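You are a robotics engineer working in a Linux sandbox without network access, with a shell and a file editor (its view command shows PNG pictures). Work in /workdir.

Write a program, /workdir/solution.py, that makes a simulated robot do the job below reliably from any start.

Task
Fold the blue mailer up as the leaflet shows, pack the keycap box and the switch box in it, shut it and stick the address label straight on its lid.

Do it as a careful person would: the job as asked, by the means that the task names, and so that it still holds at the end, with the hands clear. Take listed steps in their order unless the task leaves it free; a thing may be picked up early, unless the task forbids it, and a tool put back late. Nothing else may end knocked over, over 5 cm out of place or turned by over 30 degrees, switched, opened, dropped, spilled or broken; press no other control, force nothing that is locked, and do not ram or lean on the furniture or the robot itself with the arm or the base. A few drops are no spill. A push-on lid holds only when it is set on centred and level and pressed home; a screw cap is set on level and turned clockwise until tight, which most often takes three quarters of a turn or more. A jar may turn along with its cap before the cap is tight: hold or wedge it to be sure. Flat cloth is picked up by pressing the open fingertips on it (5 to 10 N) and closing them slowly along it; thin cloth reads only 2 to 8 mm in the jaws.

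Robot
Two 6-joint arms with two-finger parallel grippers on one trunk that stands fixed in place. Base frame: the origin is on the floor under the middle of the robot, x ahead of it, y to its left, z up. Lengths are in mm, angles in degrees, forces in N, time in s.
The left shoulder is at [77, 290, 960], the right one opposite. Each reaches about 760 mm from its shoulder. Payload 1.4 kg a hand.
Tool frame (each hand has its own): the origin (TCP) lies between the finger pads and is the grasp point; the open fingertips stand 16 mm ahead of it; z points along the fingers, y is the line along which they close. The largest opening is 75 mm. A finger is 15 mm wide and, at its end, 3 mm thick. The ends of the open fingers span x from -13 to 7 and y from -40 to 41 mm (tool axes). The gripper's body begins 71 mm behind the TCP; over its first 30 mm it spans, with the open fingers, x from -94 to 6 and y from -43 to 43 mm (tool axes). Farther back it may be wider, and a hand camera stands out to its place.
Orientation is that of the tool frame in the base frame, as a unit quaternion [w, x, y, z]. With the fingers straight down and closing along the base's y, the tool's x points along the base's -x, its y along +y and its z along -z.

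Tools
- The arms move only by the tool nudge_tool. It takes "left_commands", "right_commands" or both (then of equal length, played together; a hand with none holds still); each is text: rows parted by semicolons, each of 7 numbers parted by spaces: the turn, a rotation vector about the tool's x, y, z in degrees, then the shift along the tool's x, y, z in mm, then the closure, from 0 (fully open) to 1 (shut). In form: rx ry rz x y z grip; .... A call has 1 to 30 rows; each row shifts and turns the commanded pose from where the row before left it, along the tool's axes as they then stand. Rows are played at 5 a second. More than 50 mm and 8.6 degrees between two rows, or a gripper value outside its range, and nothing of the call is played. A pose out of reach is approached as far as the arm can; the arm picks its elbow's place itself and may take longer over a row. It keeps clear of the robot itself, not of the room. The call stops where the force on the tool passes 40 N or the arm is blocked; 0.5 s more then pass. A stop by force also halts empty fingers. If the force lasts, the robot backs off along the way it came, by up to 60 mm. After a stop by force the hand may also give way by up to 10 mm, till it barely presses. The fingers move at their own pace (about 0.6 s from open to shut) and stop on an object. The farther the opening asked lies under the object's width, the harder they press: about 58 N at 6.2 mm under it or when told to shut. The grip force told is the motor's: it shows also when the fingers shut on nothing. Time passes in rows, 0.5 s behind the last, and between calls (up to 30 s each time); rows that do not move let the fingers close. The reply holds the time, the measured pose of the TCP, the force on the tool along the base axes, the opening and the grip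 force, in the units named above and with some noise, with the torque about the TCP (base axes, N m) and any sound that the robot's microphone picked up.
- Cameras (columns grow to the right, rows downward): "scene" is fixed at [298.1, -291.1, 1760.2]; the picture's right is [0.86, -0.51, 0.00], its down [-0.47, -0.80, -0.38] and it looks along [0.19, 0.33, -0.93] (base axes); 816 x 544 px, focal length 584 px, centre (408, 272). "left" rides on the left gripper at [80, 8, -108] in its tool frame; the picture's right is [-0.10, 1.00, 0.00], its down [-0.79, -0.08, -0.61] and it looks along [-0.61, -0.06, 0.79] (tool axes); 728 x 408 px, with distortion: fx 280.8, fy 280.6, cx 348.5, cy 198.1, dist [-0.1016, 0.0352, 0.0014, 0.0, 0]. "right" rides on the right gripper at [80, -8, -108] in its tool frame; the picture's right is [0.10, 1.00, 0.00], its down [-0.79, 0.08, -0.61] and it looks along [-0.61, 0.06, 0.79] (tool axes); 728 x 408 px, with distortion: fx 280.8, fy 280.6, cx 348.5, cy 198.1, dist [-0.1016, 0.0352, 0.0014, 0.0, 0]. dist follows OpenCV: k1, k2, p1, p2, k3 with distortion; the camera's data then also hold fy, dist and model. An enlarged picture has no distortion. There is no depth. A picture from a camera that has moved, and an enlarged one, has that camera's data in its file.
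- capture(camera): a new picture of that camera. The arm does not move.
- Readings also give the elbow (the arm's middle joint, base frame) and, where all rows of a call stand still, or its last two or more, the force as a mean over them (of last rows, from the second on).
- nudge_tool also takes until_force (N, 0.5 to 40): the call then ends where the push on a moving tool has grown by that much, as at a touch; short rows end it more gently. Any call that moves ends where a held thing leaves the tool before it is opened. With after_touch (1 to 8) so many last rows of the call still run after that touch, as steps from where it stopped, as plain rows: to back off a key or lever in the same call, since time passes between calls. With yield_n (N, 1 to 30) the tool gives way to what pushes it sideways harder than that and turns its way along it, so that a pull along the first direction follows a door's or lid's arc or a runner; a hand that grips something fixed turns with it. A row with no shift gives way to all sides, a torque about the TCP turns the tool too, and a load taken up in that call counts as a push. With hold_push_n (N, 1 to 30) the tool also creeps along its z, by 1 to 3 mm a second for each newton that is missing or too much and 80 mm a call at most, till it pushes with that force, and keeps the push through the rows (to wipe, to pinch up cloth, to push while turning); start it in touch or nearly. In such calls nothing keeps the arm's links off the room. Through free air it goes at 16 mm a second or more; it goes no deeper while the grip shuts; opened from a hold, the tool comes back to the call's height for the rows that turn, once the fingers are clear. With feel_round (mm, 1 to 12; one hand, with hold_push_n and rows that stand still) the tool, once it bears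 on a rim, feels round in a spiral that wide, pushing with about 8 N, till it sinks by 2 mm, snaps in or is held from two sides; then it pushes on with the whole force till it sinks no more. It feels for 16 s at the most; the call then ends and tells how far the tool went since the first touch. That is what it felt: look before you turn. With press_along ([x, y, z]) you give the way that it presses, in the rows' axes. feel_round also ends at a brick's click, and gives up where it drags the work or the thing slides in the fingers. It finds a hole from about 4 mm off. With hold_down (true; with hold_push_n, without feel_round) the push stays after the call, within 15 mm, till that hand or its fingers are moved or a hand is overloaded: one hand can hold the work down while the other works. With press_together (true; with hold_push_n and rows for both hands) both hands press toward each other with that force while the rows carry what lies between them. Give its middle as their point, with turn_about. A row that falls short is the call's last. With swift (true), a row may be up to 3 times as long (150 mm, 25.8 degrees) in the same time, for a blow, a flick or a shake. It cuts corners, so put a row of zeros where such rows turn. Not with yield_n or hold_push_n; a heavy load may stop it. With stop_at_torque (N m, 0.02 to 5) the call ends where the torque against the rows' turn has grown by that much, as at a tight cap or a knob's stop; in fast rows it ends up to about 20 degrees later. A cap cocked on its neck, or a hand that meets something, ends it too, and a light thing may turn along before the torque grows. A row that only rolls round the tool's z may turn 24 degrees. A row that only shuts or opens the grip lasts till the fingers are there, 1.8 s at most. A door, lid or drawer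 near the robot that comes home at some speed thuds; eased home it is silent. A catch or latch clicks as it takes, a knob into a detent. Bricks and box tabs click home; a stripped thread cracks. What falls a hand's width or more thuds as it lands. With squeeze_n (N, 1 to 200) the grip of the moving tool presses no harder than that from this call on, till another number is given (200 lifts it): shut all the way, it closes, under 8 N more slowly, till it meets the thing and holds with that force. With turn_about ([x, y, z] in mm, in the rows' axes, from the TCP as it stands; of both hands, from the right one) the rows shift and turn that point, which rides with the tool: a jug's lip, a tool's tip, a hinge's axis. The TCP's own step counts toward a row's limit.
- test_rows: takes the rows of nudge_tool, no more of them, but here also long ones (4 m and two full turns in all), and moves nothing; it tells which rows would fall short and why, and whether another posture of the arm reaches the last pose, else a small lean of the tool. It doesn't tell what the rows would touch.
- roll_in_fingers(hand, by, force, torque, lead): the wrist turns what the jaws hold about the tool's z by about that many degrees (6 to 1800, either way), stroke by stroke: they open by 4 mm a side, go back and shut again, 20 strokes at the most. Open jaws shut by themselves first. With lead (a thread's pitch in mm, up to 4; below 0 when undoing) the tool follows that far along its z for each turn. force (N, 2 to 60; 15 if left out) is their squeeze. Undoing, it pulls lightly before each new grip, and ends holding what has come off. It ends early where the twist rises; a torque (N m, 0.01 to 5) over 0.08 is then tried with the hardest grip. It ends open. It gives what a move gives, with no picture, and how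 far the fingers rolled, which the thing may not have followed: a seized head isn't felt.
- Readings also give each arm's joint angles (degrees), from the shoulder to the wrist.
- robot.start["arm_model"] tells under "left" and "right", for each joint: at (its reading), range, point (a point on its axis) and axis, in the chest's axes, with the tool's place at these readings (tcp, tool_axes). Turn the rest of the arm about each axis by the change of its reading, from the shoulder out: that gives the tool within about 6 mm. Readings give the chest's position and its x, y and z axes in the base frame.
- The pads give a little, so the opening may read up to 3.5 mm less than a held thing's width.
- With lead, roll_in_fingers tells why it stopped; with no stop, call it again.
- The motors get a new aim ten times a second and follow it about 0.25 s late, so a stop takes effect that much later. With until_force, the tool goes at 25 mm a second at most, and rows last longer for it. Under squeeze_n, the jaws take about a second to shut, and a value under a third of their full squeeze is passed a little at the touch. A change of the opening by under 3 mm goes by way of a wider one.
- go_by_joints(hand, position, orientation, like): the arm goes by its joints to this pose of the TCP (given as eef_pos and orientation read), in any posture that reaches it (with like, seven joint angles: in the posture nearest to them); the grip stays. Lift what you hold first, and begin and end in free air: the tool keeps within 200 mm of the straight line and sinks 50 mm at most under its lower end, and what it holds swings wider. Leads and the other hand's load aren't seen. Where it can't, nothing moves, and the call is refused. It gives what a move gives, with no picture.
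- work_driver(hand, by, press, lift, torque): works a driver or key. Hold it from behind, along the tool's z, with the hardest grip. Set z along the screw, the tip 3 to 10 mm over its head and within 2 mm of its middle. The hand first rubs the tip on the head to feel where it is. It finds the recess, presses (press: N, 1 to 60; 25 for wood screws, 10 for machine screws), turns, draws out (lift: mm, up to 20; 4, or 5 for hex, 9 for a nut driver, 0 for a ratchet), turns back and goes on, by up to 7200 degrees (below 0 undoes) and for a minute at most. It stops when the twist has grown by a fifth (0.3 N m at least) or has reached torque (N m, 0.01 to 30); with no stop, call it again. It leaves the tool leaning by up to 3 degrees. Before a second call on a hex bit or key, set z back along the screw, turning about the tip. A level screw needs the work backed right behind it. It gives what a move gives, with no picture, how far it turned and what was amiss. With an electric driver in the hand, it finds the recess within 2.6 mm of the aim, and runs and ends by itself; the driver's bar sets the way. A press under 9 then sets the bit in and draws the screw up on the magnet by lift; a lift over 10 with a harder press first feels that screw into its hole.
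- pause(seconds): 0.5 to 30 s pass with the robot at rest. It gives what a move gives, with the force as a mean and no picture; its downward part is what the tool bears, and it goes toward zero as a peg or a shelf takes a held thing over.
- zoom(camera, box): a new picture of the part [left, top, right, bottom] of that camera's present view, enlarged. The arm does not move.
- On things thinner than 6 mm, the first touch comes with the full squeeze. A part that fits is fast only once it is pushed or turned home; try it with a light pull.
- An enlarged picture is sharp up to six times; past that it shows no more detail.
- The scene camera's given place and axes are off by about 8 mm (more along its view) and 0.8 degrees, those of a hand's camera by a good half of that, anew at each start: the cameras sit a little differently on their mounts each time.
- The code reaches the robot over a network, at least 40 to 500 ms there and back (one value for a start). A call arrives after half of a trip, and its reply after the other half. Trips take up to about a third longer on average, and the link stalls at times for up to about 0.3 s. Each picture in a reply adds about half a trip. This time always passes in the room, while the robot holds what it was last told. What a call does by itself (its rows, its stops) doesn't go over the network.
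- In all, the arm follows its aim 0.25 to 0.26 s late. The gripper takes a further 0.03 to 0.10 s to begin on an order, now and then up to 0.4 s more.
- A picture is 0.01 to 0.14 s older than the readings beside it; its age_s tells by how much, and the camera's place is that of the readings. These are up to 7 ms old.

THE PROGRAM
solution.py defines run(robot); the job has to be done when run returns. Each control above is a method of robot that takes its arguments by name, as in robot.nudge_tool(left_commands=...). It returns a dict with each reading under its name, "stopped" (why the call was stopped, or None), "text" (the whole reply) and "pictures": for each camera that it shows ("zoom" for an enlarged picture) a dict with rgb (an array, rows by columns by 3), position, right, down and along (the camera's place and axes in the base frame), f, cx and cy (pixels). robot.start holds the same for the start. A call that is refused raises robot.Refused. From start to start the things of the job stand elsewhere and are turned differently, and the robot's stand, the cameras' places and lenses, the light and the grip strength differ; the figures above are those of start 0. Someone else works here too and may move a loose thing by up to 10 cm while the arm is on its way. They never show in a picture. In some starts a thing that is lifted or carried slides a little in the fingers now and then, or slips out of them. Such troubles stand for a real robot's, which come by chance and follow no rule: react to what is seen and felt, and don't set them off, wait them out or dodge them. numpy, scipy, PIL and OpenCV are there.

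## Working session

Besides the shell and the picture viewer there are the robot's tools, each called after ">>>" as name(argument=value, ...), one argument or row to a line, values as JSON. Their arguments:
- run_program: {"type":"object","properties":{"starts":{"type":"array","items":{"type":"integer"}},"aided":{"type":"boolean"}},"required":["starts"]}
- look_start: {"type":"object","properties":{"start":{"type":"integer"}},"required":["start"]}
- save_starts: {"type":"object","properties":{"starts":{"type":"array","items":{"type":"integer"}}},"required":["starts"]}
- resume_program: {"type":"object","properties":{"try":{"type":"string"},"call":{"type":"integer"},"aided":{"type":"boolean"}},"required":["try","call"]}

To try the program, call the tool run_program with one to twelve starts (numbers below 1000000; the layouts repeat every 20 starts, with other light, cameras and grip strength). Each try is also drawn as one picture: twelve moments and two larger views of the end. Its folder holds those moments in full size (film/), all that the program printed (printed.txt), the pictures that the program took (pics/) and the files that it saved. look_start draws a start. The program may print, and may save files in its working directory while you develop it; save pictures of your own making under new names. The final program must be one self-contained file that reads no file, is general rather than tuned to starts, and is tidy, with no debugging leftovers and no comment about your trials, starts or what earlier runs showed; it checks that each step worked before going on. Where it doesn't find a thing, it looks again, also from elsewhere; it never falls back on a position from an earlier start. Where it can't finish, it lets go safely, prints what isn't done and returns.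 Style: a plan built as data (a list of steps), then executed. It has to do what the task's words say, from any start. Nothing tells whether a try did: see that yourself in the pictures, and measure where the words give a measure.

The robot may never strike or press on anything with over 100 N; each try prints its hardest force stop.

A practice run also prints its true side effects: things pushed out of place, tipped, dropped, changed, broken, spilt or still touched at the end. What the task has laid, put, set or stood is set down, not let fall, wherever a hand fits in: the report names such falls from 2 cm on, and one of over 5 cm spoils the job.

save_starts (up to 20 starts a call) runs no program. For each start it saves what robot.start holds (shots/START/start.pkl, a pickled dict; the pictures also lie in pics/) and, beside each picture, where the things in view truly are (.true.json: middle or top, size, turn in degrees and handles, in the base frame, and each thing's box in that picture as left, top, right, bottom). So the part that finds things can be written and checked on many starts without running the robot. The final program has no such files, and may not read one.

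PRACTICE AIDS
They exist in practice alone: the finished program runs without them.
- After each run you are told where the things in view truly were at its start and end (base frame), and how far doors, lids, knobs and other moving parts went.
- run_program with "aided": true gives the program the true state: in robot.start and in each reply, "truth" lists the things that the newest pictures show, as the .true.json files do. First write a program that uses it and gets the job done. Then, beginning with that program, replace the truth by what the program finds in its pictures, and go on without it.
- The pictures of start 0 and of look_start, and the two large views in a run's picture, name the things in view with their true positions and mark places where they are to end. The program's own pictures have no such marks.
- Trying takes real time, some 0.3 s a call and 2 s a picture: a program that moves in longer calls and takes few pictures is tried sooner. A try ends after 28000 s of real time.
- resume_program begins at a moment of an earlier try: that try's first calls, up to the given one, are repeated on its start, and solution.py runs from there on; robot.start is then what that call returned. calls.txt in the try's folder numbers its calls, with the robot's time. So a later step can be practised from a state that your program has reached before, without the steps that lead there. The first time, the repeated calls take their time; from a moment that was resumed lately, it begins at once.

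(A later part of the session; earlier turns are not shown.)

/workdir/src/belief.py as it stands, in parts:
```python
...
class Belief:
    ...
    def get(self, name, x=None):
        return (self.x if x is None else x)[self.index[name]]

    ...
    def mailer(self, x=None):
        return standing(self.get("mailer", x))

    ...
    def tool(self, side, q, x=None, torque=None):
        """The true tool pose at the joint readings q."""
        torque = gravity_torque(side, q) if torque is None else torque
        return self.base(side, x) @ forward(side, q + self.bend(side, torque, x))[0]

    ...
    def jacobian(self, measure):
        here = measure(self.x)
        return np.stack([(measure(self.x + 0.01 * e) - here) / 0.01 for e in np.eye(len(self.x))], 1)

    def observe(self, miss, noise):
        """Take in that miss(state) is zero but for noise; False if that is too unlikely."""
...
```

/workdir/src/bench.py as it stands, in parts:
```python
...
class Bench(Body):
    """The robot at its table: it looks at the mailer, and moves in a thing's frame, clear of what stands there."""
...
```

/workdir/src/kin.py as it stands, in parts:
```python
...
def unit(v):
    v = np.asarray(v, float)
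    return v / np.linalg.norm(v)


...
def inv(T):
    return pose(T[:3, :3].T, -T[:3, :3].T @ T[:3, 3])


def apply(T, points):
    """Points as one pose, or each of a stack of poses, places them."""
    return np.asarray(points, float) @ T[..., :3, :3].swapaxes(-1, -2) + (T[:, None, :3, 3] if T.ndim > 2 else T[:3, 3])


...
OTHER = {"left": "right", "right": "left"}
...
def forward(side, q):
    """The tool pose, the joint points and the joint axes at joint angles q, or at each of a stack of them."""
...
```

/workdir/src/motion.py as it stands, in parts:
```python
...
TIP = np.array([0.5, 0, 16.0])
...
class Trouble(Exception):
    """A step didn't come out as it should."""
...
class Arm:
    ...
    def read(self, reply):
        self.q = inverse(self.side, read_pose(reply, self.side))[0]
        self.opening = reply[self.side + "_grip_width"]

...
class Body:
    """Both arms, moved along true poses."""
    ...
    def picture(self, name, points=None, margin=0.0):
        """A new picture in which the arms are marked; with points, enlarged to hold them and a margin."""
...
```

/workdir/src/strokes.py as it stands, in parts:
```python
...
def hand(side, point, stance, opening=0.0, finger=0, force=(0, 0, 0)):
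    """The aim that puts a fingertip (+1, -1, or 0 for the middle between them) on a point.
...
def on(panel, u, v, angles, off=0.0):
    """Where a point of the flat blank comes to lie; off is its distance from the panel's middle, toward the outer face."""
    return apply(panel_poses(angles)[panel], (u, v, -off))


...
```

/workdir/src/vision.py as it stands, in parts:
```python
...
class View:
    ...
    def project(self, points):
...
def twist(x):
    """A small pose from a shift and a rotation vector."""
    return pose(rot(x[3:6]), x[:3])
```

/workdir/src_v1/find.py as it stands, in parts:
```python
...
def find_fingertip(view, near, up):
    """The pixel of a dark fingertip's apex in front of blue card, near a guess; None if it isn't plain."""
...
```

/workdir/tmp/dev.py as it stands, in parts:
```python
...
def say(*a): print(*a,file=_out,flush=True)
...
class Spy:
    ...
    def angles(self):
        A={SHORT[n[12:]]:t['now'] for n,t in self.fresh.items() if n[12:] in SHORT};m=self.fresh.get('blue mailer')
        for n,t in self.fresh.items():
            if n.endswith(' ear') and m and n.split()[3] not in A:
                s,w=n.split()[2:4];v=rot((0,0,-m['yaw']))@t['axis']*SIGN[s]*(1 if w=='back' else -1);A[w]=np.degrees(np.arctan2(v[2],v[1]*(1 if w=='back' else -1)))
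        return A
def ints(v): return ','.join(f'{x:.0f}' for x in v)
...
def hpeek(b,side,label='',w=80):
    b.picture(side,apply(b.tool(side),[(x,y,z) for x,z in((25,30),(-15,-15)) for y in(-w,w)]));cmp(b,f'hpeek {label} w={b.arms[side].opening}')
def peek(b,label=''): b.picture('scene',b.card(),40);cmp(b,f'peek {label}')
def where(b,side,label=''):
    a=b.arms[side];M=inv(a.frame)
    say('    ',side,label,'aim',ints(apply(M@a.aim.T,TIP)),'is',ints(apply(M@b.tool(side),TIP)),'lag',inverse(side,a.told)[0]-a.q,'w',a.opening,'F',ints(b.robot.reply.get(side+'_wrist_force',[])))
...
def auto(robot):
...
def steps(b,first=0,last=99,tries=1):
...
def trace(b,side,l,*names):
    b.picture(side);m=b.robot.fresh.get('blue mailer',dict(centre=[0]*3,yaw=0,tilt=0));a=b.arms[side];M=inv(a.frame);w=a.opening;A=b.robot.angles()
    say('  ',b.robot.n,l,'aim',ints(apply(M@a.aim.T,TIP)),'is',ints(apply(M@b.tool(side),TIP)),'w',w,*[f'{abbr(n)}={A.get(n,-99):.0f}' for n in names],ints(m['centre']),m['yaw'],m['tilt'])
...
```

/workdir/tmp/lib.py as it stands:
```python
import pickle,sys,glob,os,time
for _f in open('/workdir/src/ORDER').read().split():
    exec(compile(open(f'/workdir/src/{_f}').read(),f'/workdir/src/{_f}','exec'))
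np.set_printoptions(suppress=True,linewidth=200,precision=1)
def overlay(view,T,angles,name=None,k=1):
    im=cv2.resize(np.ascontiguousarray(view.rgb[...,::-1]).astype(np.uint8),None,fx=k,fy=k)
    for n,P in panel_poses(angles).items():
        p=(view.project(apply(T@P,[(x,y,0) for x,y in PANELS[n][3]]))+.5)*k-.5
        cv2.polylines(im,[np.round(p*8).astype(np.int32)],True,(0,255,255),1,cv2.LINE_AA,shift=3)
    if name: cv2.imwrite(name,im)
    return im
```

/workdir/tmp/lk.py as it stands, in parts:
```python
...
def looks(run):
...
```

```bash
cd /workdir && SKIP=peek ./show 5;  RAW=1 W=520 C=3 python3 tmp/lk.py 99_13:70-77,-3
```

```text
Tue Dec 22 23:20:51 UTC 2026
=== runs/099_start13
## 5 raise the front wall call 54 t 76.6 cpu 1
   chose ((0,36,-5),28,'right')
  57 l 144/152 344,8,-108 err 6,2,1 
   site 350,10,-108 10
  60 s 258/268 348,8,-109 err 6,0,0 
  63 l 149/155 348,9,-109 err 6,1,0 
  66 r 86/106 348,9,-109 err 6,1,0 
   69 0 aim -22,-42,44 is -16,-46,38 w 75.0 front=47 LO=0 RO=0 LFE=0 RFE=0 344,6,742 -107.0 0
     left  aim -60,22,4 is -60,20,0 lag [ 0.1  4.5  2.2 -0.5  7.3 -1.5] w 0.0 F 
   72 1 aim -22,-35,49 is -18,-39,48 w 55.1 front=68 LO=0 RO=0 LFE=0 RFE=0 345,6,741 -107.0 0
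     left  aim -60,22,4 is -60,21,0 lag [ 0.1  4.4  2.2 -0.4  7.4 -1.5] w 0.0 F 
   75 2 aim -22,-31,49 is -18,-36,47 w 36.3 front=80 LO=0 RO=0 LFE=0 RFE=0 345,6,741 -107.0 0
     left  aim -60,22,4 is -60,20,0 lag [ 0.1  4.4  2.1 -0.4  7.4 -1.5] w 0.0 F 
   78 3 aim -22,-22,44 is -18,-30,40 w 23.8 front=98 LO=0 RO=0 LFE=0 RFE=0 345,5,741 -106.0 0
     left  aim -60,22,4 is -59,21,0 lag [ 0.1  4.5  2.  -0.2  7.4 -1.5] w 0.0 F 
   81 4 aim -22,-10,36 is -19,-19,31 w 23.8 front=122 LO=0 RO=0 LFE=0 RFE=0 345,5,741 -106.0 0
     left  aim -60,22,4 is -59,21,0 lag [ 0.1  4.5  2.  -0.2  7.5 -1.5] w 0.0 F 
   84 5 aim -22,-1,25 is -20,-13,27 w 25.7 front=134 LO=0 RO=0 LFE=-0 RFE=-0 345,5,741 -106.0 0
     left  aim -60,22,4 is -59,21,0 lag [ 0.1  4.5  2.  -0.2  7.5 -1.5] w 0.0 F 
TROUBLE 5 Trouble('stop') ['raise_front:self.stroke(side, way, 50)', "st2:raise Trouble('stop')"]
```

View /workdir/tmp/a.png

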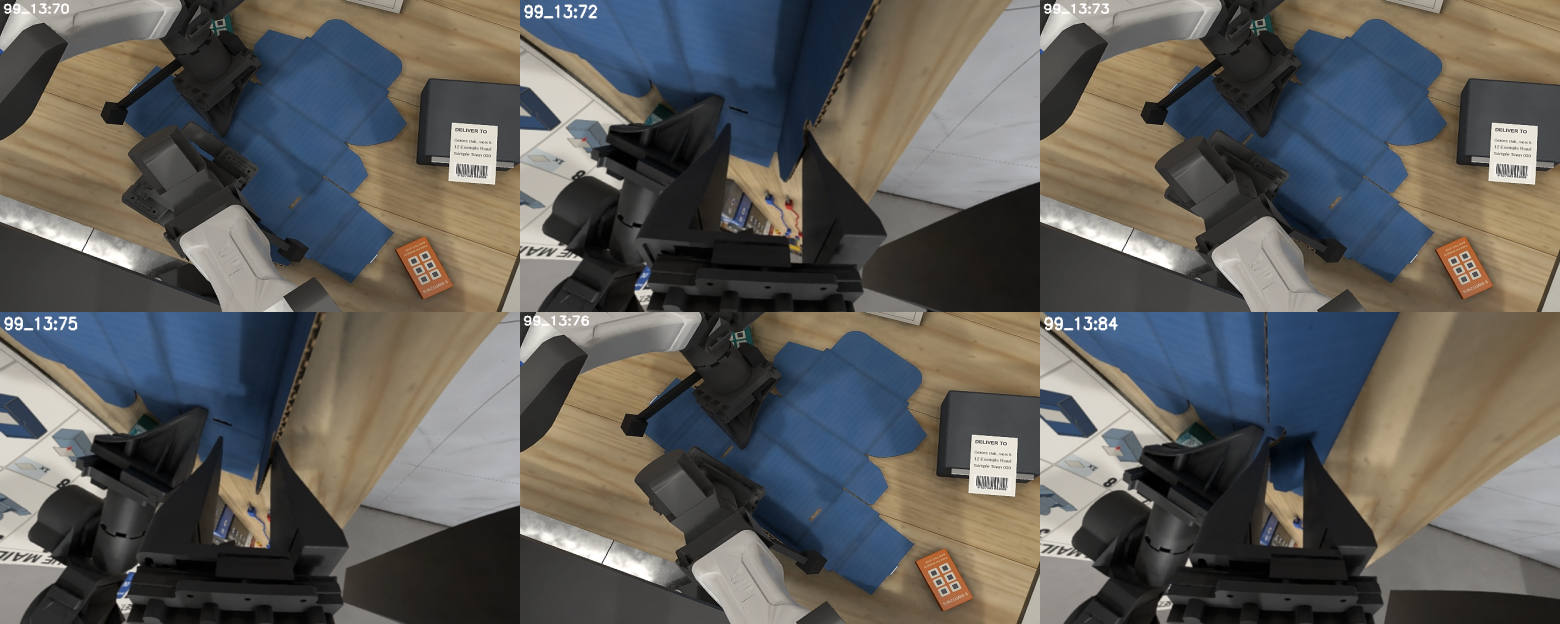

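```bash
cd /workdir && for s in 0 5 13 6; do grep -B1 pause runs/098_start$s/calls.txt | tr '\n' ' '; echo; ls runs/098_start$s/film | tr '\n' ' '; echo; done; python3 -c "
import cv2,glob;print(cv2.imread(sorted(glob.glob('runs/098_start13/film/*'))[0]).shape)"
```

```text
106 182.2 s nudge_tool 107 188.8 s pause -- 125 216.1 s nudge_tool 126 222.7 s pause 
00_0s.png 01_15s.png 02_32s.png 03_41s.png 04_60s.png 05_80s.png 06_98s.png 07_119s.png 08_154s.png 09_173s.png 10_205s.png 11_232s.png 
98 184.2 s nudge_tool 99 190.9 s pause -- 125 234.4 s nudge_tool 126 241.1 s pause 
00_0s.png 01_17s.png 02_30s.png 03_41s.png 04_65s.png 05_85s.png 06_98s.png 07_122s.png 08_155s.png 09_191s.png 10_214s.png 11_251s.png 
67 102.3 s nudge_tool 68 108.9 s pause -- 87 137.6 s nudge_tool 88 144.2 s pause 
00_0s.png 01_10s.png 02_22s.png 03_38s.png 04_50s.png 05_62s.png 06_74s.png 07_87s.png 08_102s.png 09_124s.png 10_144s.png 11_154s.png 
62 86.1 s nudge_tool 63 92.7 s pause -- 88 122.9 s nudge_tool 89 129.5 s pause 
00_0s.png 01_14s.png 02_33s.png 03_44s.png 04_62s.png 05_80s.png 06_104s.png 07_129s.png 08_156s.png 09_184s.png 10_220s.png 11_255s.png 
(400, 640, 3)
```

```bash
cd /workdir && python3 -c "
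import cv2,numpy as np
I=[cv2.imread('runs/098_start'+f) for f in ('5/film/09_191s.png','13/film/08_102s.png','13/film/10_144s.png')]
cv2.imwrite('tmp/a.png',np.hstack([cv2.resize(i[60:340,170:470],None,fx=1.8,fy=1.8,interpolation=cv2.INTER_CUBIC) for i in I]))"
```

```text
(no output)
```

View /workdir/tmp/a.png

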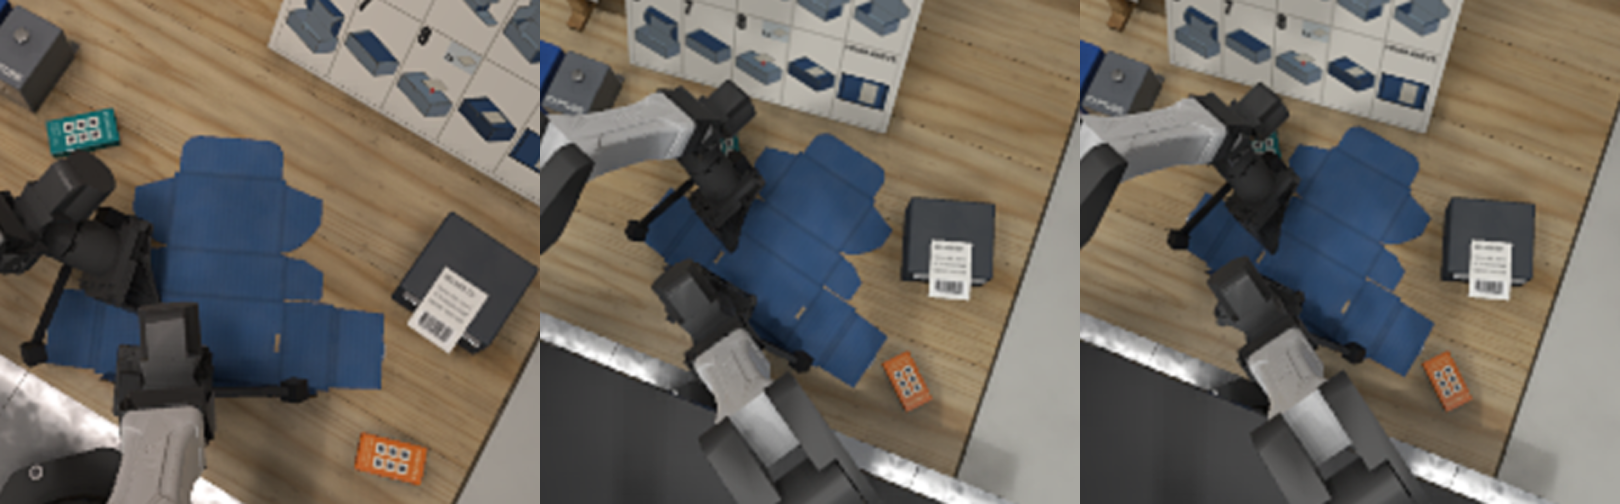

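```bash
cd /workdir && cat > tmp/r.py <<'E'

def run(robot):
    b,i=auto(robot)
    def w(b,s):
        side='right';trace(b,side,i,'front','left outer','right outer','left front ear','right front ear');where(b,side);where(b,OTHER[side]);peek(b);hpeek(b,side);b.picture('left')
        b.picture('left',apply(b.belief.mailer(),[(-22,-60,40)]),40)
        raise Trouble('stop')
    Body.wait=w
    steps(b,i,i)
E
./mk tmp/r.py
```

```text
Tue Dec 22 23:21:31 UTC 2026
```

>>> resume_program(
  try="098_start13",
  call=54,
  aided=true,
)

```text
start 13: the program ran to its end; ended at 103 s after 19 calls; force stops 0; side effects: post box is still touched; post box front is still touched; picture: runs/100_start13/film.png
truly, at the start (base frame, mm): blue mailer middle [295.0, -7.0, 741.0], turned -107.0 degrees; keycap box middle [516.0, 125.0, 748.0], turned 123.0 degrees; blue mailer inside top [299.0, -8.0, 743.0], turned -107.0 degrees; switch box middle [297.0, -249.0, 748.0], turned 137.0 degrees; address label middle [456.0, -246.0, 815.0], turned -74.0 degrees; blue mailer left outer wall middle [328.0, 97.0, 741.0], turned to -0.0 degrees (shut 90.0, open 0.0); blue mailer left wall top middle [338.0, 128.0, 741.0], turned to -0.0 degrees (shut 90.0, open 0.0); blue mailer left inner wall middle [347.0, 157.0, 741.0], turned to -0.0 degrees (shut 90.0, open 0.0); blue mailer right back ear middle [340.0, -124.0, 741.0], turned to 0.0 degrees (shut 90.0, open 0.0); blue mailer left front ear middle [251.0, 111.0, 741.0], turned to -0.0 degrees (shut 90.0, open 0.0); blue mailer left back ear middle [399.0, 64.0, 741.0], turned to 0.0 degrees (shut 90.0, open 0.0); blue mailer right inner wall middle [244.0, -171.0, 741.0], turned to -0.0 degrees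 (shut 90.0, open 0.0); blue mailer right lid wing middle [418.0, -139.0, 741.0], turned to 0.0 degrees (shut 90.0, open 0.0); blue mailer right wall top middle [253.0, -141.0, 741.0], turned to -0.0 degrees (shut 90.0, open 0.0); blue mailer right outer wall middle [263.0, -111.0, 741.0], turned to -0.0 degrees (shut 90.0, open 0.0); label feeder middle [497.0, -234.0, 777.0], turned -74.0 degrees
truly, at the end (base frame, mm): blue mailer middle [349.0, 2.0, 741.0], turned -103.0 degrees; keycap box middle [516.0, 125.0, 748.0], turned 123.0 degrees; blue mailer inside top [353.0, 1.0, 743.0], turned -103.0 degrees; switch box middle [297.0, -249.0, 748.0], turned 137.0 degrees; address label middle [456.0, -246.0, 815.0], turned -74.0 degrees; blue mailer front wall middle [291.0, 15.0, 768.0], turned to 72.0 degrees (shut 90.0, open 0.0); blue mailer left outer wall middle [374.0, 108.0, 742.0], turned to 0.0 degrees (shut 90.0, open 0.0); blue mailer left back ear middle [447.0, 80.0, 742.0], turned to 0.2 degrees (shut 90.0, open 0.0); blue mailer left wall top middle [381.0, 139.0, 742.0], turned to -0.0 degrees (shut 90.0, open 0.0); blue mailer left front ear middle [314.0, 112.0, 767.0], turned to 0.0 degrees (shut 90.0, open 0.0); blue mailer back wall middle [426.0, -16.0, 741.0], turned to 0.0 degrees (shut 90.0, open 0.0); blue mailer left inner wall middle [388.0, 169.0, 742.0], turned to -0.0 degrees (shut 90.0, open 0.0); blue mailer right front ear middle [269.0, -81.0, 767.0], turned to 0.1 degrees (shut 90.0, open 0.0); blue mailer right outer wall middle [324.0, -104.0, 742.0], turned to 0.1 degrees (shut 90.0, open 0.0); blue mailer left lid wing middle [522.0, 53.0, 742.0], turned to 0.1 degrees (shut 90.0, open 0.0); blue mailer lid middle [501.0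, -34.0, 742.0], turned to -0.0 degrees (shut 90.0, open 0.0)
truly, parts that move: blue mailer left outer wall turns from 90 (shut) to 0 (open) degrees: -0 at the start, -0 to 0.2 on the way, 0 at the end; blue mailer left wall top turns from 90 (shut) to 0 (open) degrees: -0 at the start, -0 to -0 on the way, -0 at the end; blue mailer left inner wall turns from 90 (shut) to 0 (open) degrees: -0 at the start, -0 to -0 on the way, -0 at the end; blue mailer right back ear turns from 90 (shut) to 0 (open) degrees: 0 at the start, 0 to 0.1 on the way, 0.1 at the end; blue mailer left front ear turns from 90 (shut) to 0 (open) degrees: -0 at the start, -0 to -0 on the way, 0 at the end; blue mailer left back ear turns from 90 (shut) to 0 (open) degrees: 0 at the start, 0 to 0.2 on the way, 0.2 at the end; blue mailer right inner wall turns from 90 (shut) to 0 (open) degrees: -0 at the start, -0 to -0 on the way, 0 at the end; blue mailer right lid wing turns from 90 (shut) to 0 (open) degrees: 0 at the start, 0 to 0 on the way, 0 at the end
```

```bash
cd /workdir && SKIP=peek ./show 5;  RAW=1 W=520 C=3 python3 tmp/lk.py 100_13:67-77
```

```text
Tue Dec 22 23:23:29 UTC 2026
=== runs/100_start13
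## 5 raise the front wall call 54 t 76.6 cpu 0
   chose ((0,36,-5),28,'right')
  57 l 143/153 344,8,-108 err 6,2,1 
   site 350,10,-108 10
  60 s 257/268 348,8,-109 err 7,0,0 
  63 l 146/154 347,9,-109 err 6,1,0 
  66 r 85/106 347,9,-109 err 6,1,0 
   68 5 aim -22,-1,25 is -9,-29,5 w 25.8 front=72 LO=0 RO=0 LFE=0 RFE=0 349,2,741 -103.0 0
     right  aim -22,-1,25 is -9,-29,5 lag [-1.9  0.9  0.2 -2.   6.  -1.3] w 25.8 F 
     left  aim -60,22,4 is -59,22,0 lag [ 0.   4.5  2.1 -0.1  7.4 -1.6] w 0.0 F 
TROUBLE 5 Trouble('stop') ['raise_front:self.wait(6)', "w:raise Trouble('stop')"]
```

View /workdir/tmp/a.png

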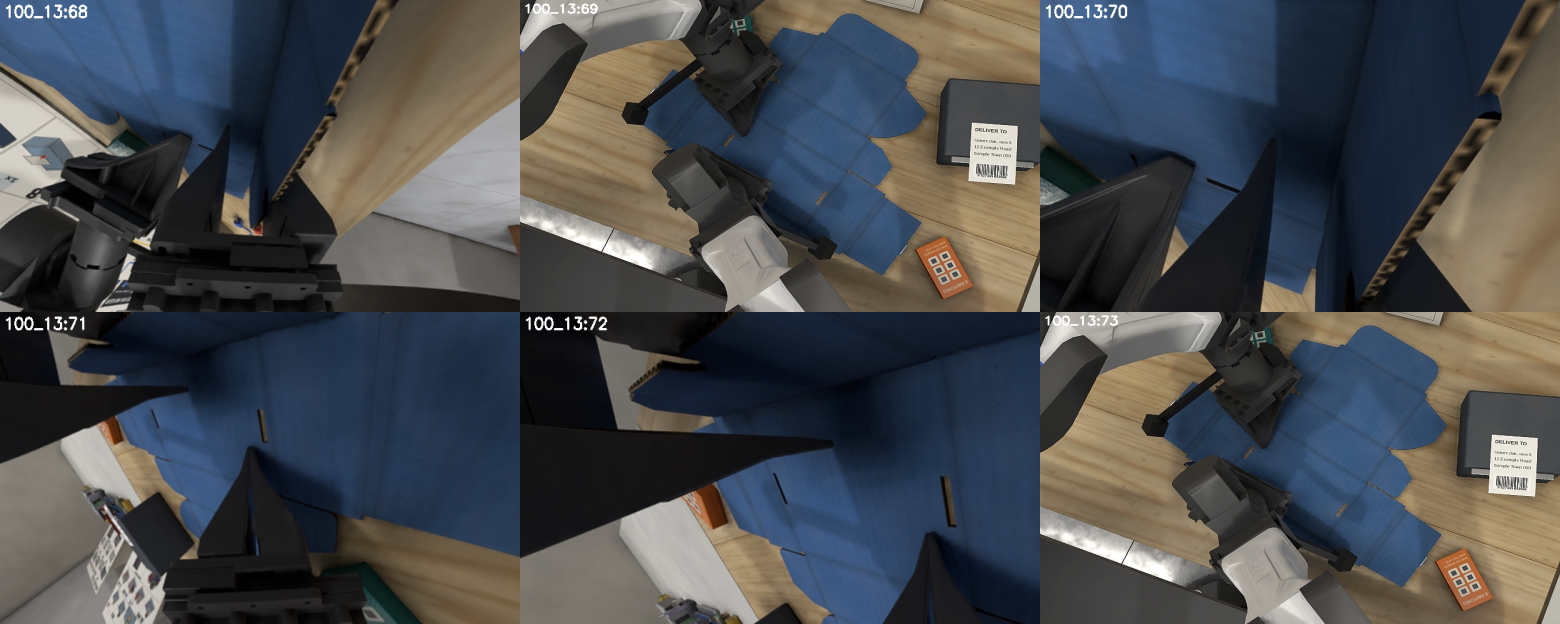

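```bash
cd /workdir && cat > tmp/r.py <<'E'

def run(robot):
    b,i=auto(robot);side='right'
    def tr(l):
        b.picture(side);A=b.robot.angles();a=b.arms[side];say(l,ints(apply(inv(a.frame)@b.tool(side),TIP)),[A.get(k) for k in('front','left outer','right outer','left front ear','right front ear')],b.robot.fresh['blue mailer']['centre'])
    st=Bench.stroke
    def st2(b,s,aims,speed=80.):
        if speed!=50: return st(b,s,aims,speed)
        st(b,s,aims[:10],speed);tr('to95')
        st(b,s,aims[10:11],speed);tr('to115')
        if b.robot.angles()['front']<76:
            for f in(3,5,7):
                st(b,s,[hand(s,on('front',-22,-98,{'front':85},1.5),(90,-12,28),40,-1,(0,f,.5))],50);tr(f)
        raise Trouble('stop')
    Bench.stroke=st2
    steps(b,i,i)
E
./mk tmp/r.py
```

```text
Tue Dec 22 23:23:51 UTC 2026
```

>>> resume_program(
  try="098_start13",
  call=54,
  aided=true,
)

```text
start 13: the program ran to its end; ended at 103 s after 17 calls; force stops 0; side effects: post box is still touched; post box front is still touched; picture: runs/101_start13/film.png
truly, at the start (base frame, mm): blue mailer middle [295.0, -7.0, 741.0], turned -107.0 degrees; keycap box middle [516.0, 125.0, 748.0], turned 123.0 degrees; blue mailer inside top [299.0, -8.0, 743.0], turned -107.0 degrees; switch box middle [297.0, -249.0, 748.0], turned 137.0 degrees; address label middle [456.0, -246.0, 815.0], turned -74.0 degrees; blue mailer left outer wall middle [328.0, 97.0, 741.0], turned to -0.0 degrees (shut 90.0, open 0.0); blue mailer left wall top middle [338.0, 128.0, 741.0], turned to -0.0 degrees (shut 90.0, open 0.0); blue mailer left inner wall middle [347.0, 157.0, 741.0], turned to -0.0 degrees (shut 90.0, open 0.0); blue mailer right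 back ear middle [340.0, -124.0, 741.0], turned to 0.0 degrees (shut 90.0, open 0.0); blue mailer left front ear middle [251.0, 111.0, 741.0], turned to -0.0 degrees (shut 90.0, open 0.0); blue mailer left back ear middle [399.0, 64.0, 741.0], turned to 0.0 degrees (shut 90.0, open 0.0); blue mailer right inner wall middle [244.0, -171.0, 741.0], turned to -0.0 degrees (shut 90.0, open 0.0); blue mailer right lid wing middle [418.0, -139.0, 741.0], turned to 0.0 degrees (shut 90.0, open 0.0); blue mailer right wall top middle [253.0, -141.0, 741.0], turned to -0.0 degrees (shut 90.0, open 0.0); blue mailer right outer wall middle [263.0, -111.0, 741.0], turned to -0.0 degrees (shut 90.0, open 0.0); label feeder middle [497.0, -234.0, 777.0], turned -74.0 degrees
truly, at the end (base frame, mm): blue mailer middle [347.0, 5.0, 741.0], turned -106.0 degrees; keycap box middle [516.0, 125.0, 748.0], turned 123.0 degrees; blue mailer inside top [351.0, 3.0, 743.0], turned -106.0 degrees; switch box middle [297.0, -249.0, 748.0], turned 137.0 degrees; address label middle [456.0, -246.0, 815.0], turned -74.0 degrees; blue mailer front wall middle [300.0, 18.0, 770.0], turned to 93.2 degrees (shut 90.0, open 0.0); blue mailer left outer wall middle [377.0, 109.0, 742.0], turned to 0.1 degrees (shut 90.0, open 0.0); blue mailer left back ear middle [449.0, 78.0, 742.0], turned to 0.2 degrees (shut 90.0, open 0.0); blue mailer left wall top middle [386.0, 140.0, 742.0], turned to -0.0 degrees (shut 90.0, open 0.0); blue mailer left front ear middle [327.0, 113.0, 769.0], turned to 0.0 degrees (shut 90.0, open 0.0); blue mailer back wall middle [423.0, -18.0, 742.0], turned to 0.0 degrees (shut 90.0, open 0.0); blue mailer left inner wall middle [395.0, 170.0, 742.0], turned to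 -0.0 degrees (shut 90.0, open 0.0); blue mailer right front ear middle [272.0, -77.0, 769.0], turned to 0.1 degrees (shut 90.0, open 0.0); blue mailer left lid wing middle [522.0, 47.0, 742.0], turned to 0.1 degrees (shut 90.0, open 0.0); blue mailer right outer wall middle [316.0, -100.0, 742.0], turned to 0.0 degrees (shut 90.0, open 0.0); blue mailer lid middle [497.0, -39.0, 742.0], turned to -0.0 degrees (shut 90.0, open 0.0)
truly, parts that move: blue mailer left outer wall turns from 90 (shut) to 0 (open) degrees: -0 at the start, -0 to 0.2 on the way, 0.1 at the end; blue mailer left wall top turns from 90 (shut) to 0 (open) degrees: -0 at the start, -0 to -0 on the way, -0 at the end; blue mailer left inner wall turns from 90 (shut) to 0 (open) degrees: -0 at the start, -0 to -0 on the way, -0 at the end; blue mailer right back ear turns from 90 (shut) to 0 (open) degrees: 0 at the start, 0 to 0.1 on the way, 0.1 at the end; blue mailer left front ear turns from 90 (shut) to 0 (open) degrees: -0 at the start, -0 to -0 on the way, 0 at the end; blue mailer left back ear turns from 90 (shut) to 0 (open) degrees: 0 at the start, 0 to 0.2 on the way, 0.2 at the end; blue mailer right inner wall turns from 90 (shut) to 0 (open) degrees: -0 at the start, -0 to -0 on the way, 0 at the end; blue mailer right lid wing turns from 90 (shut) to 0 (open) degrees: 0 at the start, 0 to 0 on the way, 0 at the end
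```

```bash
cd /workdir && SKIP=peek ./show 5 | tail -7
```

```text
   site 350,10,-108 10
  60 s 255/268 349,8,-109 err 6,0,0 
  63 l 149/154 349,9,-109 err 6,1,0 
  66 r 84/105 349,9,-109 err 6,1,0 
to95 -17,-35,46 [78.3, 0.1, 0.0, 0.0, 0.1] [346.0, 5.0, 741.0]
to115 -17,-31,40 [93.2, 0.1, 0.0, 0.0, 0.1] [347.0, 5.0, 741.0]
TROUBLE 5 Trouble('stop') ['raise_front:self.stroke(side, way, 50)', "st2:raise Trouble('stop')"]
```

```bash
cd /workdir && B=098 TO=4 W=70 ./show 0 1 | head -18;  B=098 TO=4 W=70 ./show 0 12 | head -26; B=098 TO=5 W=150 ./show 4 8 | head -30;  B=098 W=150 ./show 4 4 | head -8; B=098 W=150 SKIP=NIP ./show 6 4 6 | cut -c1-120; B=098 W=130 ./show 7 7
```

```text
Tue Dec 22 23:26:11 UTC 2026
=== runs/098_start1
## 0 find the mailer call 0 t 0 cpu 1
  4 s 298/310 295,111,-99 err -6,-6,-1 
## 1 calibrate the left arm call 4 t 2.8 cpu 1
  6 l 173/181 288,113,-98 err -13,-4,-0 
  8 l 135/166 286,113,-98 err -15,-4,-0 
  12 l 122/147 284,115,-98 err -17,-2,-0 
  16 l 168/176 283,111,-99 err -19,1,-1 
  20 l 119/163 283,109,-99 err -19,-1,-1 
  24 l 110/137 283,109,-99 err -19,-1,-1 
  28 l 155/163 282,108,-99 err -20,-2,-1 
  32 l 151/168 282,107,-99 err -20,-3,-1 
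  36 l 150/158 281,107,-100 err -21,-3,-2 
  40 l 134/155 281,107,-100 err -21,-3,-2 
TROUBLE 1 Trouble("the left hand's camera didn't see enough") ['calibr
  47 s 301/310 283,101,-99 err -19,-9,-1 
  49 l 172/182 284,101,-99 err -18,-9,-1 
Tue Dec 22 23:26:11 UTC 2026
=== runs/098_start12
## 0 find the mailer call 0 t 0 cpu 1
  4 s 290/310 468,49,-104 err -6,-20,0 
## 1 calibrate the left arm call 4 t 3.0 cpu 2
  6 l 148/157 466,54,-104 err -8,-15,-0 
  8 l 133/159 467,57,-104 err -7,-12,-0 
  12 l 133/165 467,56,-105 err -7,-15,0 
  16 l 148/155 467,57,-104 err -8,-12,-0 
  20 l 131/145 466,58,-104 err -9,-11,-0 
## 2 calibrate the right arm call 21 t 24.3 cpu 3
  23 r 173/195 465,59,-104 err -10,-10,-0 
  25 r 132/172 462,60,-105 err -13,-9,-1 
  29 r 168/199 461,58,-105 err -14,-14,-1 
  33 r 140/148 463,60,-105 err -12,-12,-1 
  37 r 135/170 464,61,-105 err -11,-11,-1 
  41 r 135/139 464,62,-104 err -14,-10,-0 
  45 r 122/141 464,63,-104 err -14,-9,-0 
  49 r 98/180 464,63,-104 err -18,-14,-1 
  53 r UNSEEN 62/163 464,63,-104 err -18,-15,-1 
  57 r UNSEEN 51/161 464,63,-104 err -18,-15,-1 
TROUBLE 2 Trouble("the right hand's camera didn't see enough") ['calib
  64 s 288/310 472,72,-103 err -10,-6,-0 
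  66 r 170/192 472,72,-104 err -10,-6,-1 
  68 r UNSEEN 45/183 472,72,-104 err -10,-6,-1 
  70 r 124/150 472,72,-104 err -10,-6,-1 
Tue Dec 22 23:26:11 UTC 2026
=== runs/098_start8
## 4 bend the front wall's edge up call 31 t 38.7 cpu 5
   chose (22,25,'left')
  33 l 123/131 343,111,-127 err -2,5,1 
   site 350,115,-127 12
  36 s 181/272 349,114,-127 err -2,5,1 
  39 l 117/128 350,114,-127 err -1,5,1 
  44 l 117/129 346,118,-127 err -1,6,1 
NIP front 13 18 -7 22 0.0 0.0 -> 0.1
  49 l 118/131 339,123,-127 err -1,5,1 
NIP front 13 18 -3 22 0.1 0.0 -> 0.4
   ! 51 ["left hand out of reach, approached as far as the arm can: row 7 (row 7: the arm would meet the robot's body; short by 12.0 mm and 2.0 degree
TROUBLE 4 Trouble('the left arm was stopped (out of reach)') ['bend_flap:self.stroke(side, landing, 150)', 'stroke:self.move(side, [aim.placed(self.ar
  57 s 241/328 338,123,-127 err -1,5,1 
   chose (22,25,'left')
  59 l 94/98 338,123,-127 err -1,5,1 
   site 350,130,-127 11
  62 s 180/273 341,123,-127 err -1,4,1 
   site 350,130,-127 11
  64 s 183/277 348,125,-127 err -1,5,1 
  67 l 98/108 348,126,-127 err -3,4,1 
   ! 69 ['stopped in row 5 (left hand): the force on the tool passed its limit at 40 N (the readings are from after the stop); the commanded pose is n
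TROUBLE 4 Trouble('the left arm was stopped (stopped in row 5 (left hand): the force on the tool passed its limit at 40 N (the readings are from after
  70 peek failed 348,126,-127 err -3,4,1 
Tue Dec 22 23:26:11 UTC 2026
=== runs/098_start4
## 4 bend the front wall's edge up call 31 t 48.2 cpu 4
   chose (22,-25,'left')
  33 l 110/115 327,-39,-59 err 2,4,0 
  38 l 115/121 324,-41,-59 err -0,3,-0 
NIP front 8 5 -3 22 0.0 40.0 -> 0.1
   ! 40 ['stopped in row 6 (left hand): the force on the tool passed its limit at 40 N (the readings are from after the stop); the commanded pose is n
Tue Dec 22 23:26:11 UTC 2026
=== runs/098_start4
## 6 stand the tuck flap up call 96 t 197.3 cpu 14
   chose (40,25,'left')
TROUBLE 6 Trouble("the right hand can't get there") ['bend_flap:self.bring(work(tilt, x, side))', 'bring:self.take_hold(
  102 s 280/357 352,-45,-56 err 0,4,-0 
   chose (40,25,'left')
  104 r UNSEEN 83/180 352,-45,-56 err 0,4,-0 front=117/84 LFE=0/-7 RFE=0/-7
TROUBLE 6 Trouble("the right hand didn't get hold of the card") ['bend_flap:self.bring(work(tilt, x, side))', 'bring:sel
  110 peek failed 352,-45,-56 err 3,5,1 front=117/77 LFE=0/-7 RFE=0/-7
=== runs/098_start6
## 6 stand the tuck flap up call 92 t 132.3 cpu 13
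   chose (40,25,'left')
  94 r 123/165 345,125,-76 err 2,5,0 
   site 305,130,-76 16
  101 s 179/225 309,126,-76 err 2,1,-0 
  104 l 114/142 308,127,-76 err 1,2,1 
  109 l UNSEEN 8/140 308,127,-76 err 23,8,-0 
  111 s 245/351 286,121,-76 err 1,2,0 
   chose (40,25,'left')
  113 r 132/160 286,121,-76 err 1,2,0 
   site 305,130,-76 16
  118 s 183/225 303,130,-76 err 1,2,0 
  121 l 116/147 303,130,-76 err 1,2,0 
  126 l UNSEEN 9/140 303,130,-76 err 23,8,0 
  128 s 232/353 282,124,-75 err 2,2,1 
   chose (40,25,'left')
  130 r 140/166 281,124,-75 err 1,2,1 
   site 305,160,-83 14
  134 s 163/212 305,158,-83 err 1,1,0 
  137 l 113/141 305,159,-83 err 1,2,0 
  142 l 117/146 299,158,-82 err 2,2,1 
  147 l 112/147 287,158,-83 err 2,3,0 tuck=16/19
  152 l 103/145 276,156,-83 err 1,3,0 tuck=31/29
  157 l 109/143 260,153,-82 err 2,2,1 tuck=38/36
   chose (40,25,'left')
TROUBLE 6 Trouble("the right hand can't get there") ['bend_flap:self.bring(work(tilt, x, side))', 'bring:self.take_hold(
  163 s 265/344 260,153,-83 err 2,2,0 
   chose (40,25,'left')
TROUBLE 6 Trouble("the right hand can't get there") ['bend_flap:self.bring(work(tilt, x, side))', 'bring:self.take_hold(
  164 peek failed 260,153,-83 err 2,2,0 
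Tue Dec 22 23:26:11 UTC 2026
=== runs/098_start7
## 7 lift the lid call 104 t 191.1 cpu 13
   chose ('left',)
  106 l 102/114 260,107,-62 err -2,-1,-1 front=78/74
   chose ((0,32,22),3,'left')
   site 275,160,-62 16
  113 s 140/202 276,158,-62 err -4,-5,-1 front=78/74 tuck=90/89
  115 r 160/271 276,158,-62 err -4,-5,-1 front=78/74
## 8 raise the back wall call 121 t 230.6 cpu 14
   chose ((0,32,22),3,'left')
   site 395,205,-77 16
  123 s UNSEEN 101/238 395,205,-77 err 6,-4,-1 front=78/74 back=58/55 lid=3/3 tuck=47/49
  125 s UNSEEN 101/238 385,203,-77 err -4,-6,-1 front=78/74
TROUBLE 8 Trouble("the mailer didn't come along") ['raise_back:side = self.lead_lid(4, 11, 9)', 'lead_lid:self.carry(side, work(st
  131 s 192/375 384,204,-77 err -5,-5,-1 front=78/74 back=51/50 lid=-2 tuck=41/37
   chose ('left',)
  133 r UNSEEN 80/191 384,204,-77 err -5,-5,-1 front=78/74
   site 290,175,-47 14
  140 s 134/264 287,179,-46 err -2,-2,0 
  143 l 124/163 287,179,-46 err -1,-2,-0 tuck=42/37
   chose ((0,32,22),3,'left')
   site 380,190,-54 12
  150 s 186/215 373,186,-53 err -5,-4,-0 tuck=65/40
   site 380,190,-53 11
  152 s 202/231 380,189,-53 err -5,-5,-0 tuck=65/41
  154 r 184/277 381,190,-53 err -4,-4,-0 tuck=68/41
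  162 l 120/178 384,191,-54 err -2,-3,-1 back=82/80 lid=5/8 tuck=12/7
## 9 DONE call 162 t 311.9 cpu 23
```

```bash
cd /workdir && B=098 TO=6 W=120 ./show 5 4; RAW=1 W=400 C=4 python3 tmp/lk.py 98_1:10,14,18,22 98_12:27,31,35,39
```

```text
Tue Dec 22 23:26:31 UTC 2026
=== runs/098_start4
## 5 raise the front wall call 78 t 156.4 cpu 10
   chose ((0,36,-5),28,'right')
  80 l 115/126 334,-34,-59 err 0,2,-0 
   site 350,-35,-59 10
  83 s 213/264 342,-34,-59 err 2,4,0 
   site 350,-50,-59 9
  85 s 213/273 350,-45,-58 err 1,4,0 
  88 l 119/128 350,-45,-58 err 1,4,0 
  91 r 85/106 350,-45,-58 err 2,4,0 
  96 r 105/150 352,-41,-56 err 0,8,-0 front=118/84 LFE=0/-7 RFE=0/-7
## 6 stand the tuck flap up call 96 t 197.3 cpu 14
```

View /workdir/tmp/a.png

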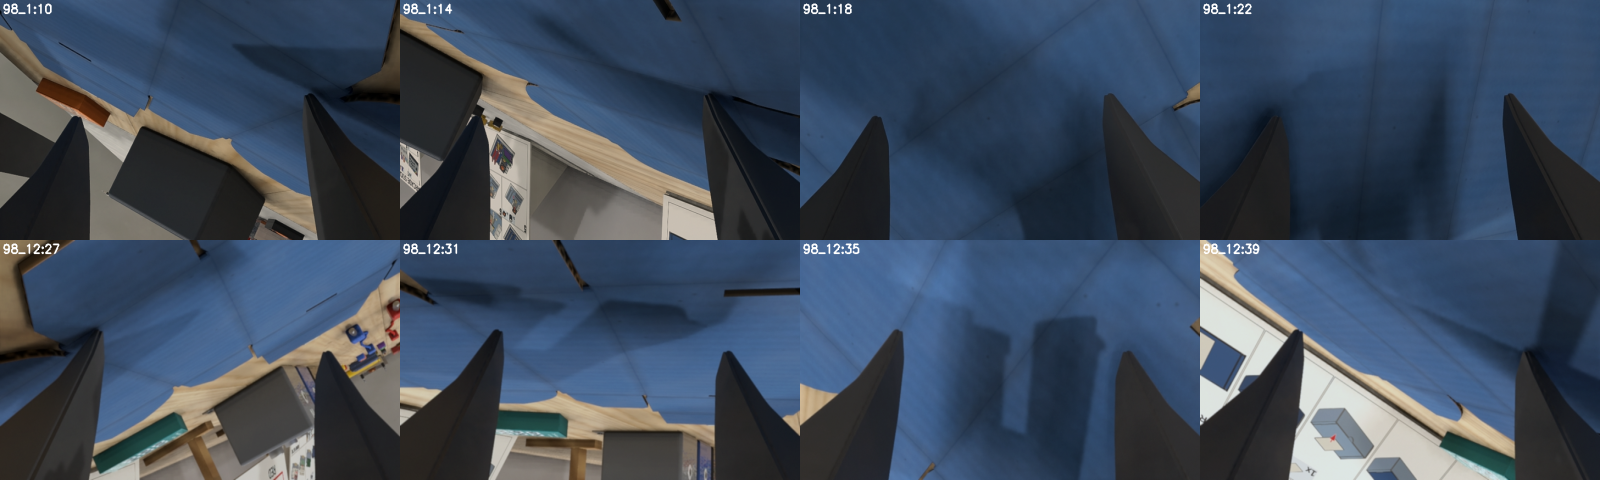

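```bash
cd /workdir && cat > tmp/s3.py <<'E'
import sys;args=sys.argv[1:];sys.argv=['x']
exec(open('/workdir/tmp/lk.py').read())
for run in args:
  E=looks(run);n=0
  for k,e in E.items():
    v,B=get(e)
    if v.name=='scene' or v.dist.any() or k>45: continue
    side=v.name;mount=inv(forward(side,v.q)[0])@v.told
    tips = np.array([(5.6, s * (75 / 2 + 1.0), 15.7) for s in (-1, 1)])
    guesses, behind = (v.project(apply(inv(mount), tips - (0, 0, back))) for back in (0, 20))
    found = [find_fingertip(v, guess, unit(guess - root)) for guess, root in zip(guesses, behind)]
    if any(f is None for f in found): print(run,k,side[0],[f is None for f in found],end='; ');continue
    miss=lambda x:(v.project(apply(inv(mount @ twist(B.get(side + " mount", x))), tips)) - found).ravel()
    H,off=B.jacobian(miss),miss(B.x);S=H@B.P@H.T+np.eye(4)*(.15*v.focal[0]/150)**2;was=B.get(side+' mount').copy();ok=B.observe(miss,.15*v.focal[0]/150)
    print('\n',run,k,side[0],'chi',round(off@np.linalg.inv(S)@off),'off mm',off/v.focal[0]*150,'raw',miss(0*B.x)/v.focal[0]*150,was,B.get(side+' mount'))
E
python3 tmp/s3.py 98_1 98_12 98_0 98_4 98_5 98_6 98_7 98_8 98_13 | cut -c1-220
```

```text
98_1 10 l [True, False]; 98_1 14 l [True, False]; 
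 98_1 18 l chi 26 off mm [-0.8  6.3  1.2  6.8] raw [ 0.1 -0.4  0.1  0.5] [-1.1 -5.7  3.7  0.3  0.4  0.3] [-1.1 -5.7  3.7  0.3  0.4  0.3]

 98_1 22 l chi 27 off mm [-0.1  5.2  2.7  5. ] raw [-0.8 -0.4 -0.9  0.1] [-3.3 -5.1  5.   0.2  0.5  0.4] [-3.3 -5.1  5.   0.2  0.5  0.4]
98_1 26 l [True, False]; 
 98_1 30 l chi 58 off mm [2.  4.8 5.2 5.3] raw [ 0.2  0.1 -0.1  1. ] [-4.  -5.1  5.8 -0.1  0.3  0.3] [-4.  -5.1  5.8 -0.1  0.3  0.3]

 98_1 34 l chi 49 off mm [0.3 4.2 3.7 3.9] raw [-0.3 -0.1 -0.3  0.1] [-3.1 -4.5  5.8 -0.1  0.4  0.3] [-3.1 -4.5  5.8 -0.1  0.4  0.3]

 98_1 38 l chi 38 off mm [-0.   3.1  3.2  3.3] raw [-0.9 -0.6 -0.9  0.2] [-3.4 -4.   5.3 -0.1  0.4  0.3] [-3.4 -4.   5.3 -0.1  0.4  0.3]

 98_1 42 l chi 55 off mm [1.4 3.2 3.9 3.2] raw [ 0.6 -0.2  0.2  0.4] [-3.1 -3.6  5.  -0.1  0.4  0.3] [-3.1 -3.6  5.  -0.1  0.4  0.3]
98_12 10 l [False, True]; 98_12 14 l [False, True]; 
 98_12 18 l chi 1 off mm [-0.1  0.8  0.5  0.5] raw [-1.   0.6 -1.   0.3] [-1.  -0.3  1.   0.  -0.  -0.1] [-0.8  0.4 -0.1 -0.  -0.  -0.2]

 98_12 27 r chi 796 off mm [ -5.6  -0.5 -15.6  13.3] raw [ -2.7   0.5 -12.4  14.6] [ 2.2  1.8 -0.6  0.2  0.3  0.2] [ 2.2  1.8 -0.6  0.2  0.3  0.2]

 98_12 31 r chi 14 off mm [-2.7  5.  -3.2  4.3] raw [-1.5 -1.   0.2 -0.9] [ 1.2 -4.1 -4.1  0.3  0.4  0.4] [-2.4  0.3 -2.9  0.4  0.6  0. ]

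 98_12 35 r chi 37 off mm [-4.   2.7 -4.1  2.1] raw [-3.2  0.1 -2.2  0.1] [ 0.4 -0.8 -2.   0.5  0.3  0.4] [ 0.4 -0.8 -2.   0.5  0.3  0.4]
98_12 39 r [True, False]; 
 98_12 43 r chi 43 off mm [-0.2  5.4  1.1  5. ] raw [-1.7  1.4 -0.8  1.4] [-1.5 -2.5  0.9  0.5 -0.   0.3] [-1.5 -2.5  0.9  0.5 -0.   0.3]
98_0 10 l [True, False]; 98_0 14 l [True, False]; 
 98_0 18 l chi 10 off mm [ 1.1 -1.4  2.  -1.9] raw [-3.5  1.3 -6.7  1.3] [-5.6  0.8  6.4 -0.4 -0.2  0. ] [-4.  -0.9  5.2 -0.6 -0.3 -0.1]

 98_0 27 r chi 5 off mm [-9.7 -3.5 -6.3 -3.3] raw [-3.7 -0.1 -7.7 -0.8] [ 2.1  1.5 12.   0.2 -0.1 -0.1] [-4.2 -0.6  7.4  0.2 -0.3 -0.2]

 98_4 10 l chi 1 off mm [-0.7 -2.1 -1.1 -2.5] raw [-1.6 -1.6 -0.3 -2.2] [ 0.3  1.3 -3.1  0.2 -0.1  0. ] [-0.7 -1.  -2.5  0.2 -0.1 -0.3]

 98_4 25 r chi 5 off mm [-1.3  0.3  0.6  0.4] raw [-5.   0.  -2.4  0.4] [-3.  -0.  -1.1 -0.  -0.1  0.1] [-3.5  0.7 -4.3  0.  -0.1  0.1]

 98_5 10 l chi 2 off mm [-1.9  0.  -1.1  0.6] raw [-3.8  0.3 -5.1  1.1] [-2.3  0.1  3.5  0.  -0.2  0. ] [-3.5  0.5  2.1  0.  -0.3  0.4]
98_5 23 r [False, True]; 98_5 27 r [False, True]; 
 98_5 31 r chi 5 off mm [-2.4 -2.3 -2.6 -2.3] raw [ 3.6 -1.2 -0.  -1.2] [2.5 0.5 5.7 0.  0.5 0.3] [ 0.4 -1.6  6.3  0.1  0.5  0.2]

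 98_6 10 l chi 6 off mm [-2.2 -6.9 -1.  -6.7] raw [-3.2 -4.7 -2.9 -4.6] [-0.7  1.8  1.5 -0.  -0.2 -0.2] [-2.3 -4.3 -0.5  0.  -0.2  0.1]

 98_6 23 r chi 9 off mm [-0.9 -0.   1.5  1.3] raw [ 0.1 -2.6  0.5 -1.4] [-0.1 -2.4  3.5  0.2  0.  -0. ] [-0.2 -1.7 -0.6  0.1  0.1  0.7]

 98_7 10 l chi 1319 off mm [10.9 16.3  0.4 -3.1] raw [11.5 17.3 -0.6 -1.8] [-0.3  1.4  2.7  0.3  0.1  0. ] [-0.3  1.4  2.7  0.3  0.1  0. ]
98_7 14 l [True, False]; 
 98_7 18 l chi 30 off mm [2.3 3.5 3.5 3.6] raw [-0.8 -1.  -1.1 -0.8] [-3.5 -3.5  2.6  0.4 -0.1  0. ] [-3.5 -3.5  2.6  0.4 -0.1  0. ]

 98_7 22 l chi 29 off mm [2.9 2.2 3.2 2. ] raw [-0.7 -1.  -1.7 -1. ] [-4.1 -2.7  2.1  0.2  0.   0.1] [-4.1 -2.7  2.1  0.2  0.   0.1]

 98_7 26 l chi 21 off mm [1.9 1.7 2.5 1.4] raw [-1.  -1.2 -1.8 -1.3] [-3.4 -2.3  2.3  0.2 -0.   0.1] [-3.4 -2.3  2.3  0.2 -0.   0.1]

 98_7 30 l chi 23 off mm [1.8 1.8 2.4 1.8] raw [-0.5 -1.2 -1.5 -1. ] [-2.8 -2.3  2.6  0.3 -0.   0.1] [-2.8 -2.3  2.6  0.3 -0.   0.1]

 98_7 39 r chi 4 off mm [-1.1  0.9  0.3  0.7] raw [-0.5 -1.3  3.  -1.1] [ 0.8 -1.1 -4.1  0.2  0.3  0.2] [ 0.1 -0.3 -6.3  0.1  0.4  0. ]

 98_8 10 l chi 3 off mm [ 2.8 -0.9  0.5 -0.1] raw [ 2.9 -2.4  3.1 -1.6] [ 0.2 -0.9 -4.7  0.   0.4  0.2] [ 1.7 -1.8 -0.1  0.   0.4  0.6]

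 98_8 23 r chi 3 off mm [ 2.2 -2.6  1.4 -3.2] raw [ 4.  -2.6 -1.  -3.4] [-0.3 -1.6  7.1 -0.3 -0.   0.1] [ 0.9 -4.4  8.5 -0.3  0.2 -0.2]

 98_13 10 l chi 3 off mm [-1.1 -2.7 -0.8 -2.6] raw [-1.3 -5.5 -0.3 -5.1] [-0.2 -1.1 -1.2  0.5  0.1  0.3] [-0.8 -3.7 -1.5  0.5 -0.   0.4]
98_13 23 r [True, True]; 
 98_13 29 r chi 13 off mm [ 1.8 -2.4  2.1 -2.7] raw [ 1.1 -0.3  0.1 -0.6] [-1.7  1.5  2.4 -0.1  0.2  0.1] [ 0.2 -1.2  2.  -0.3  0.2 -0.1]
```

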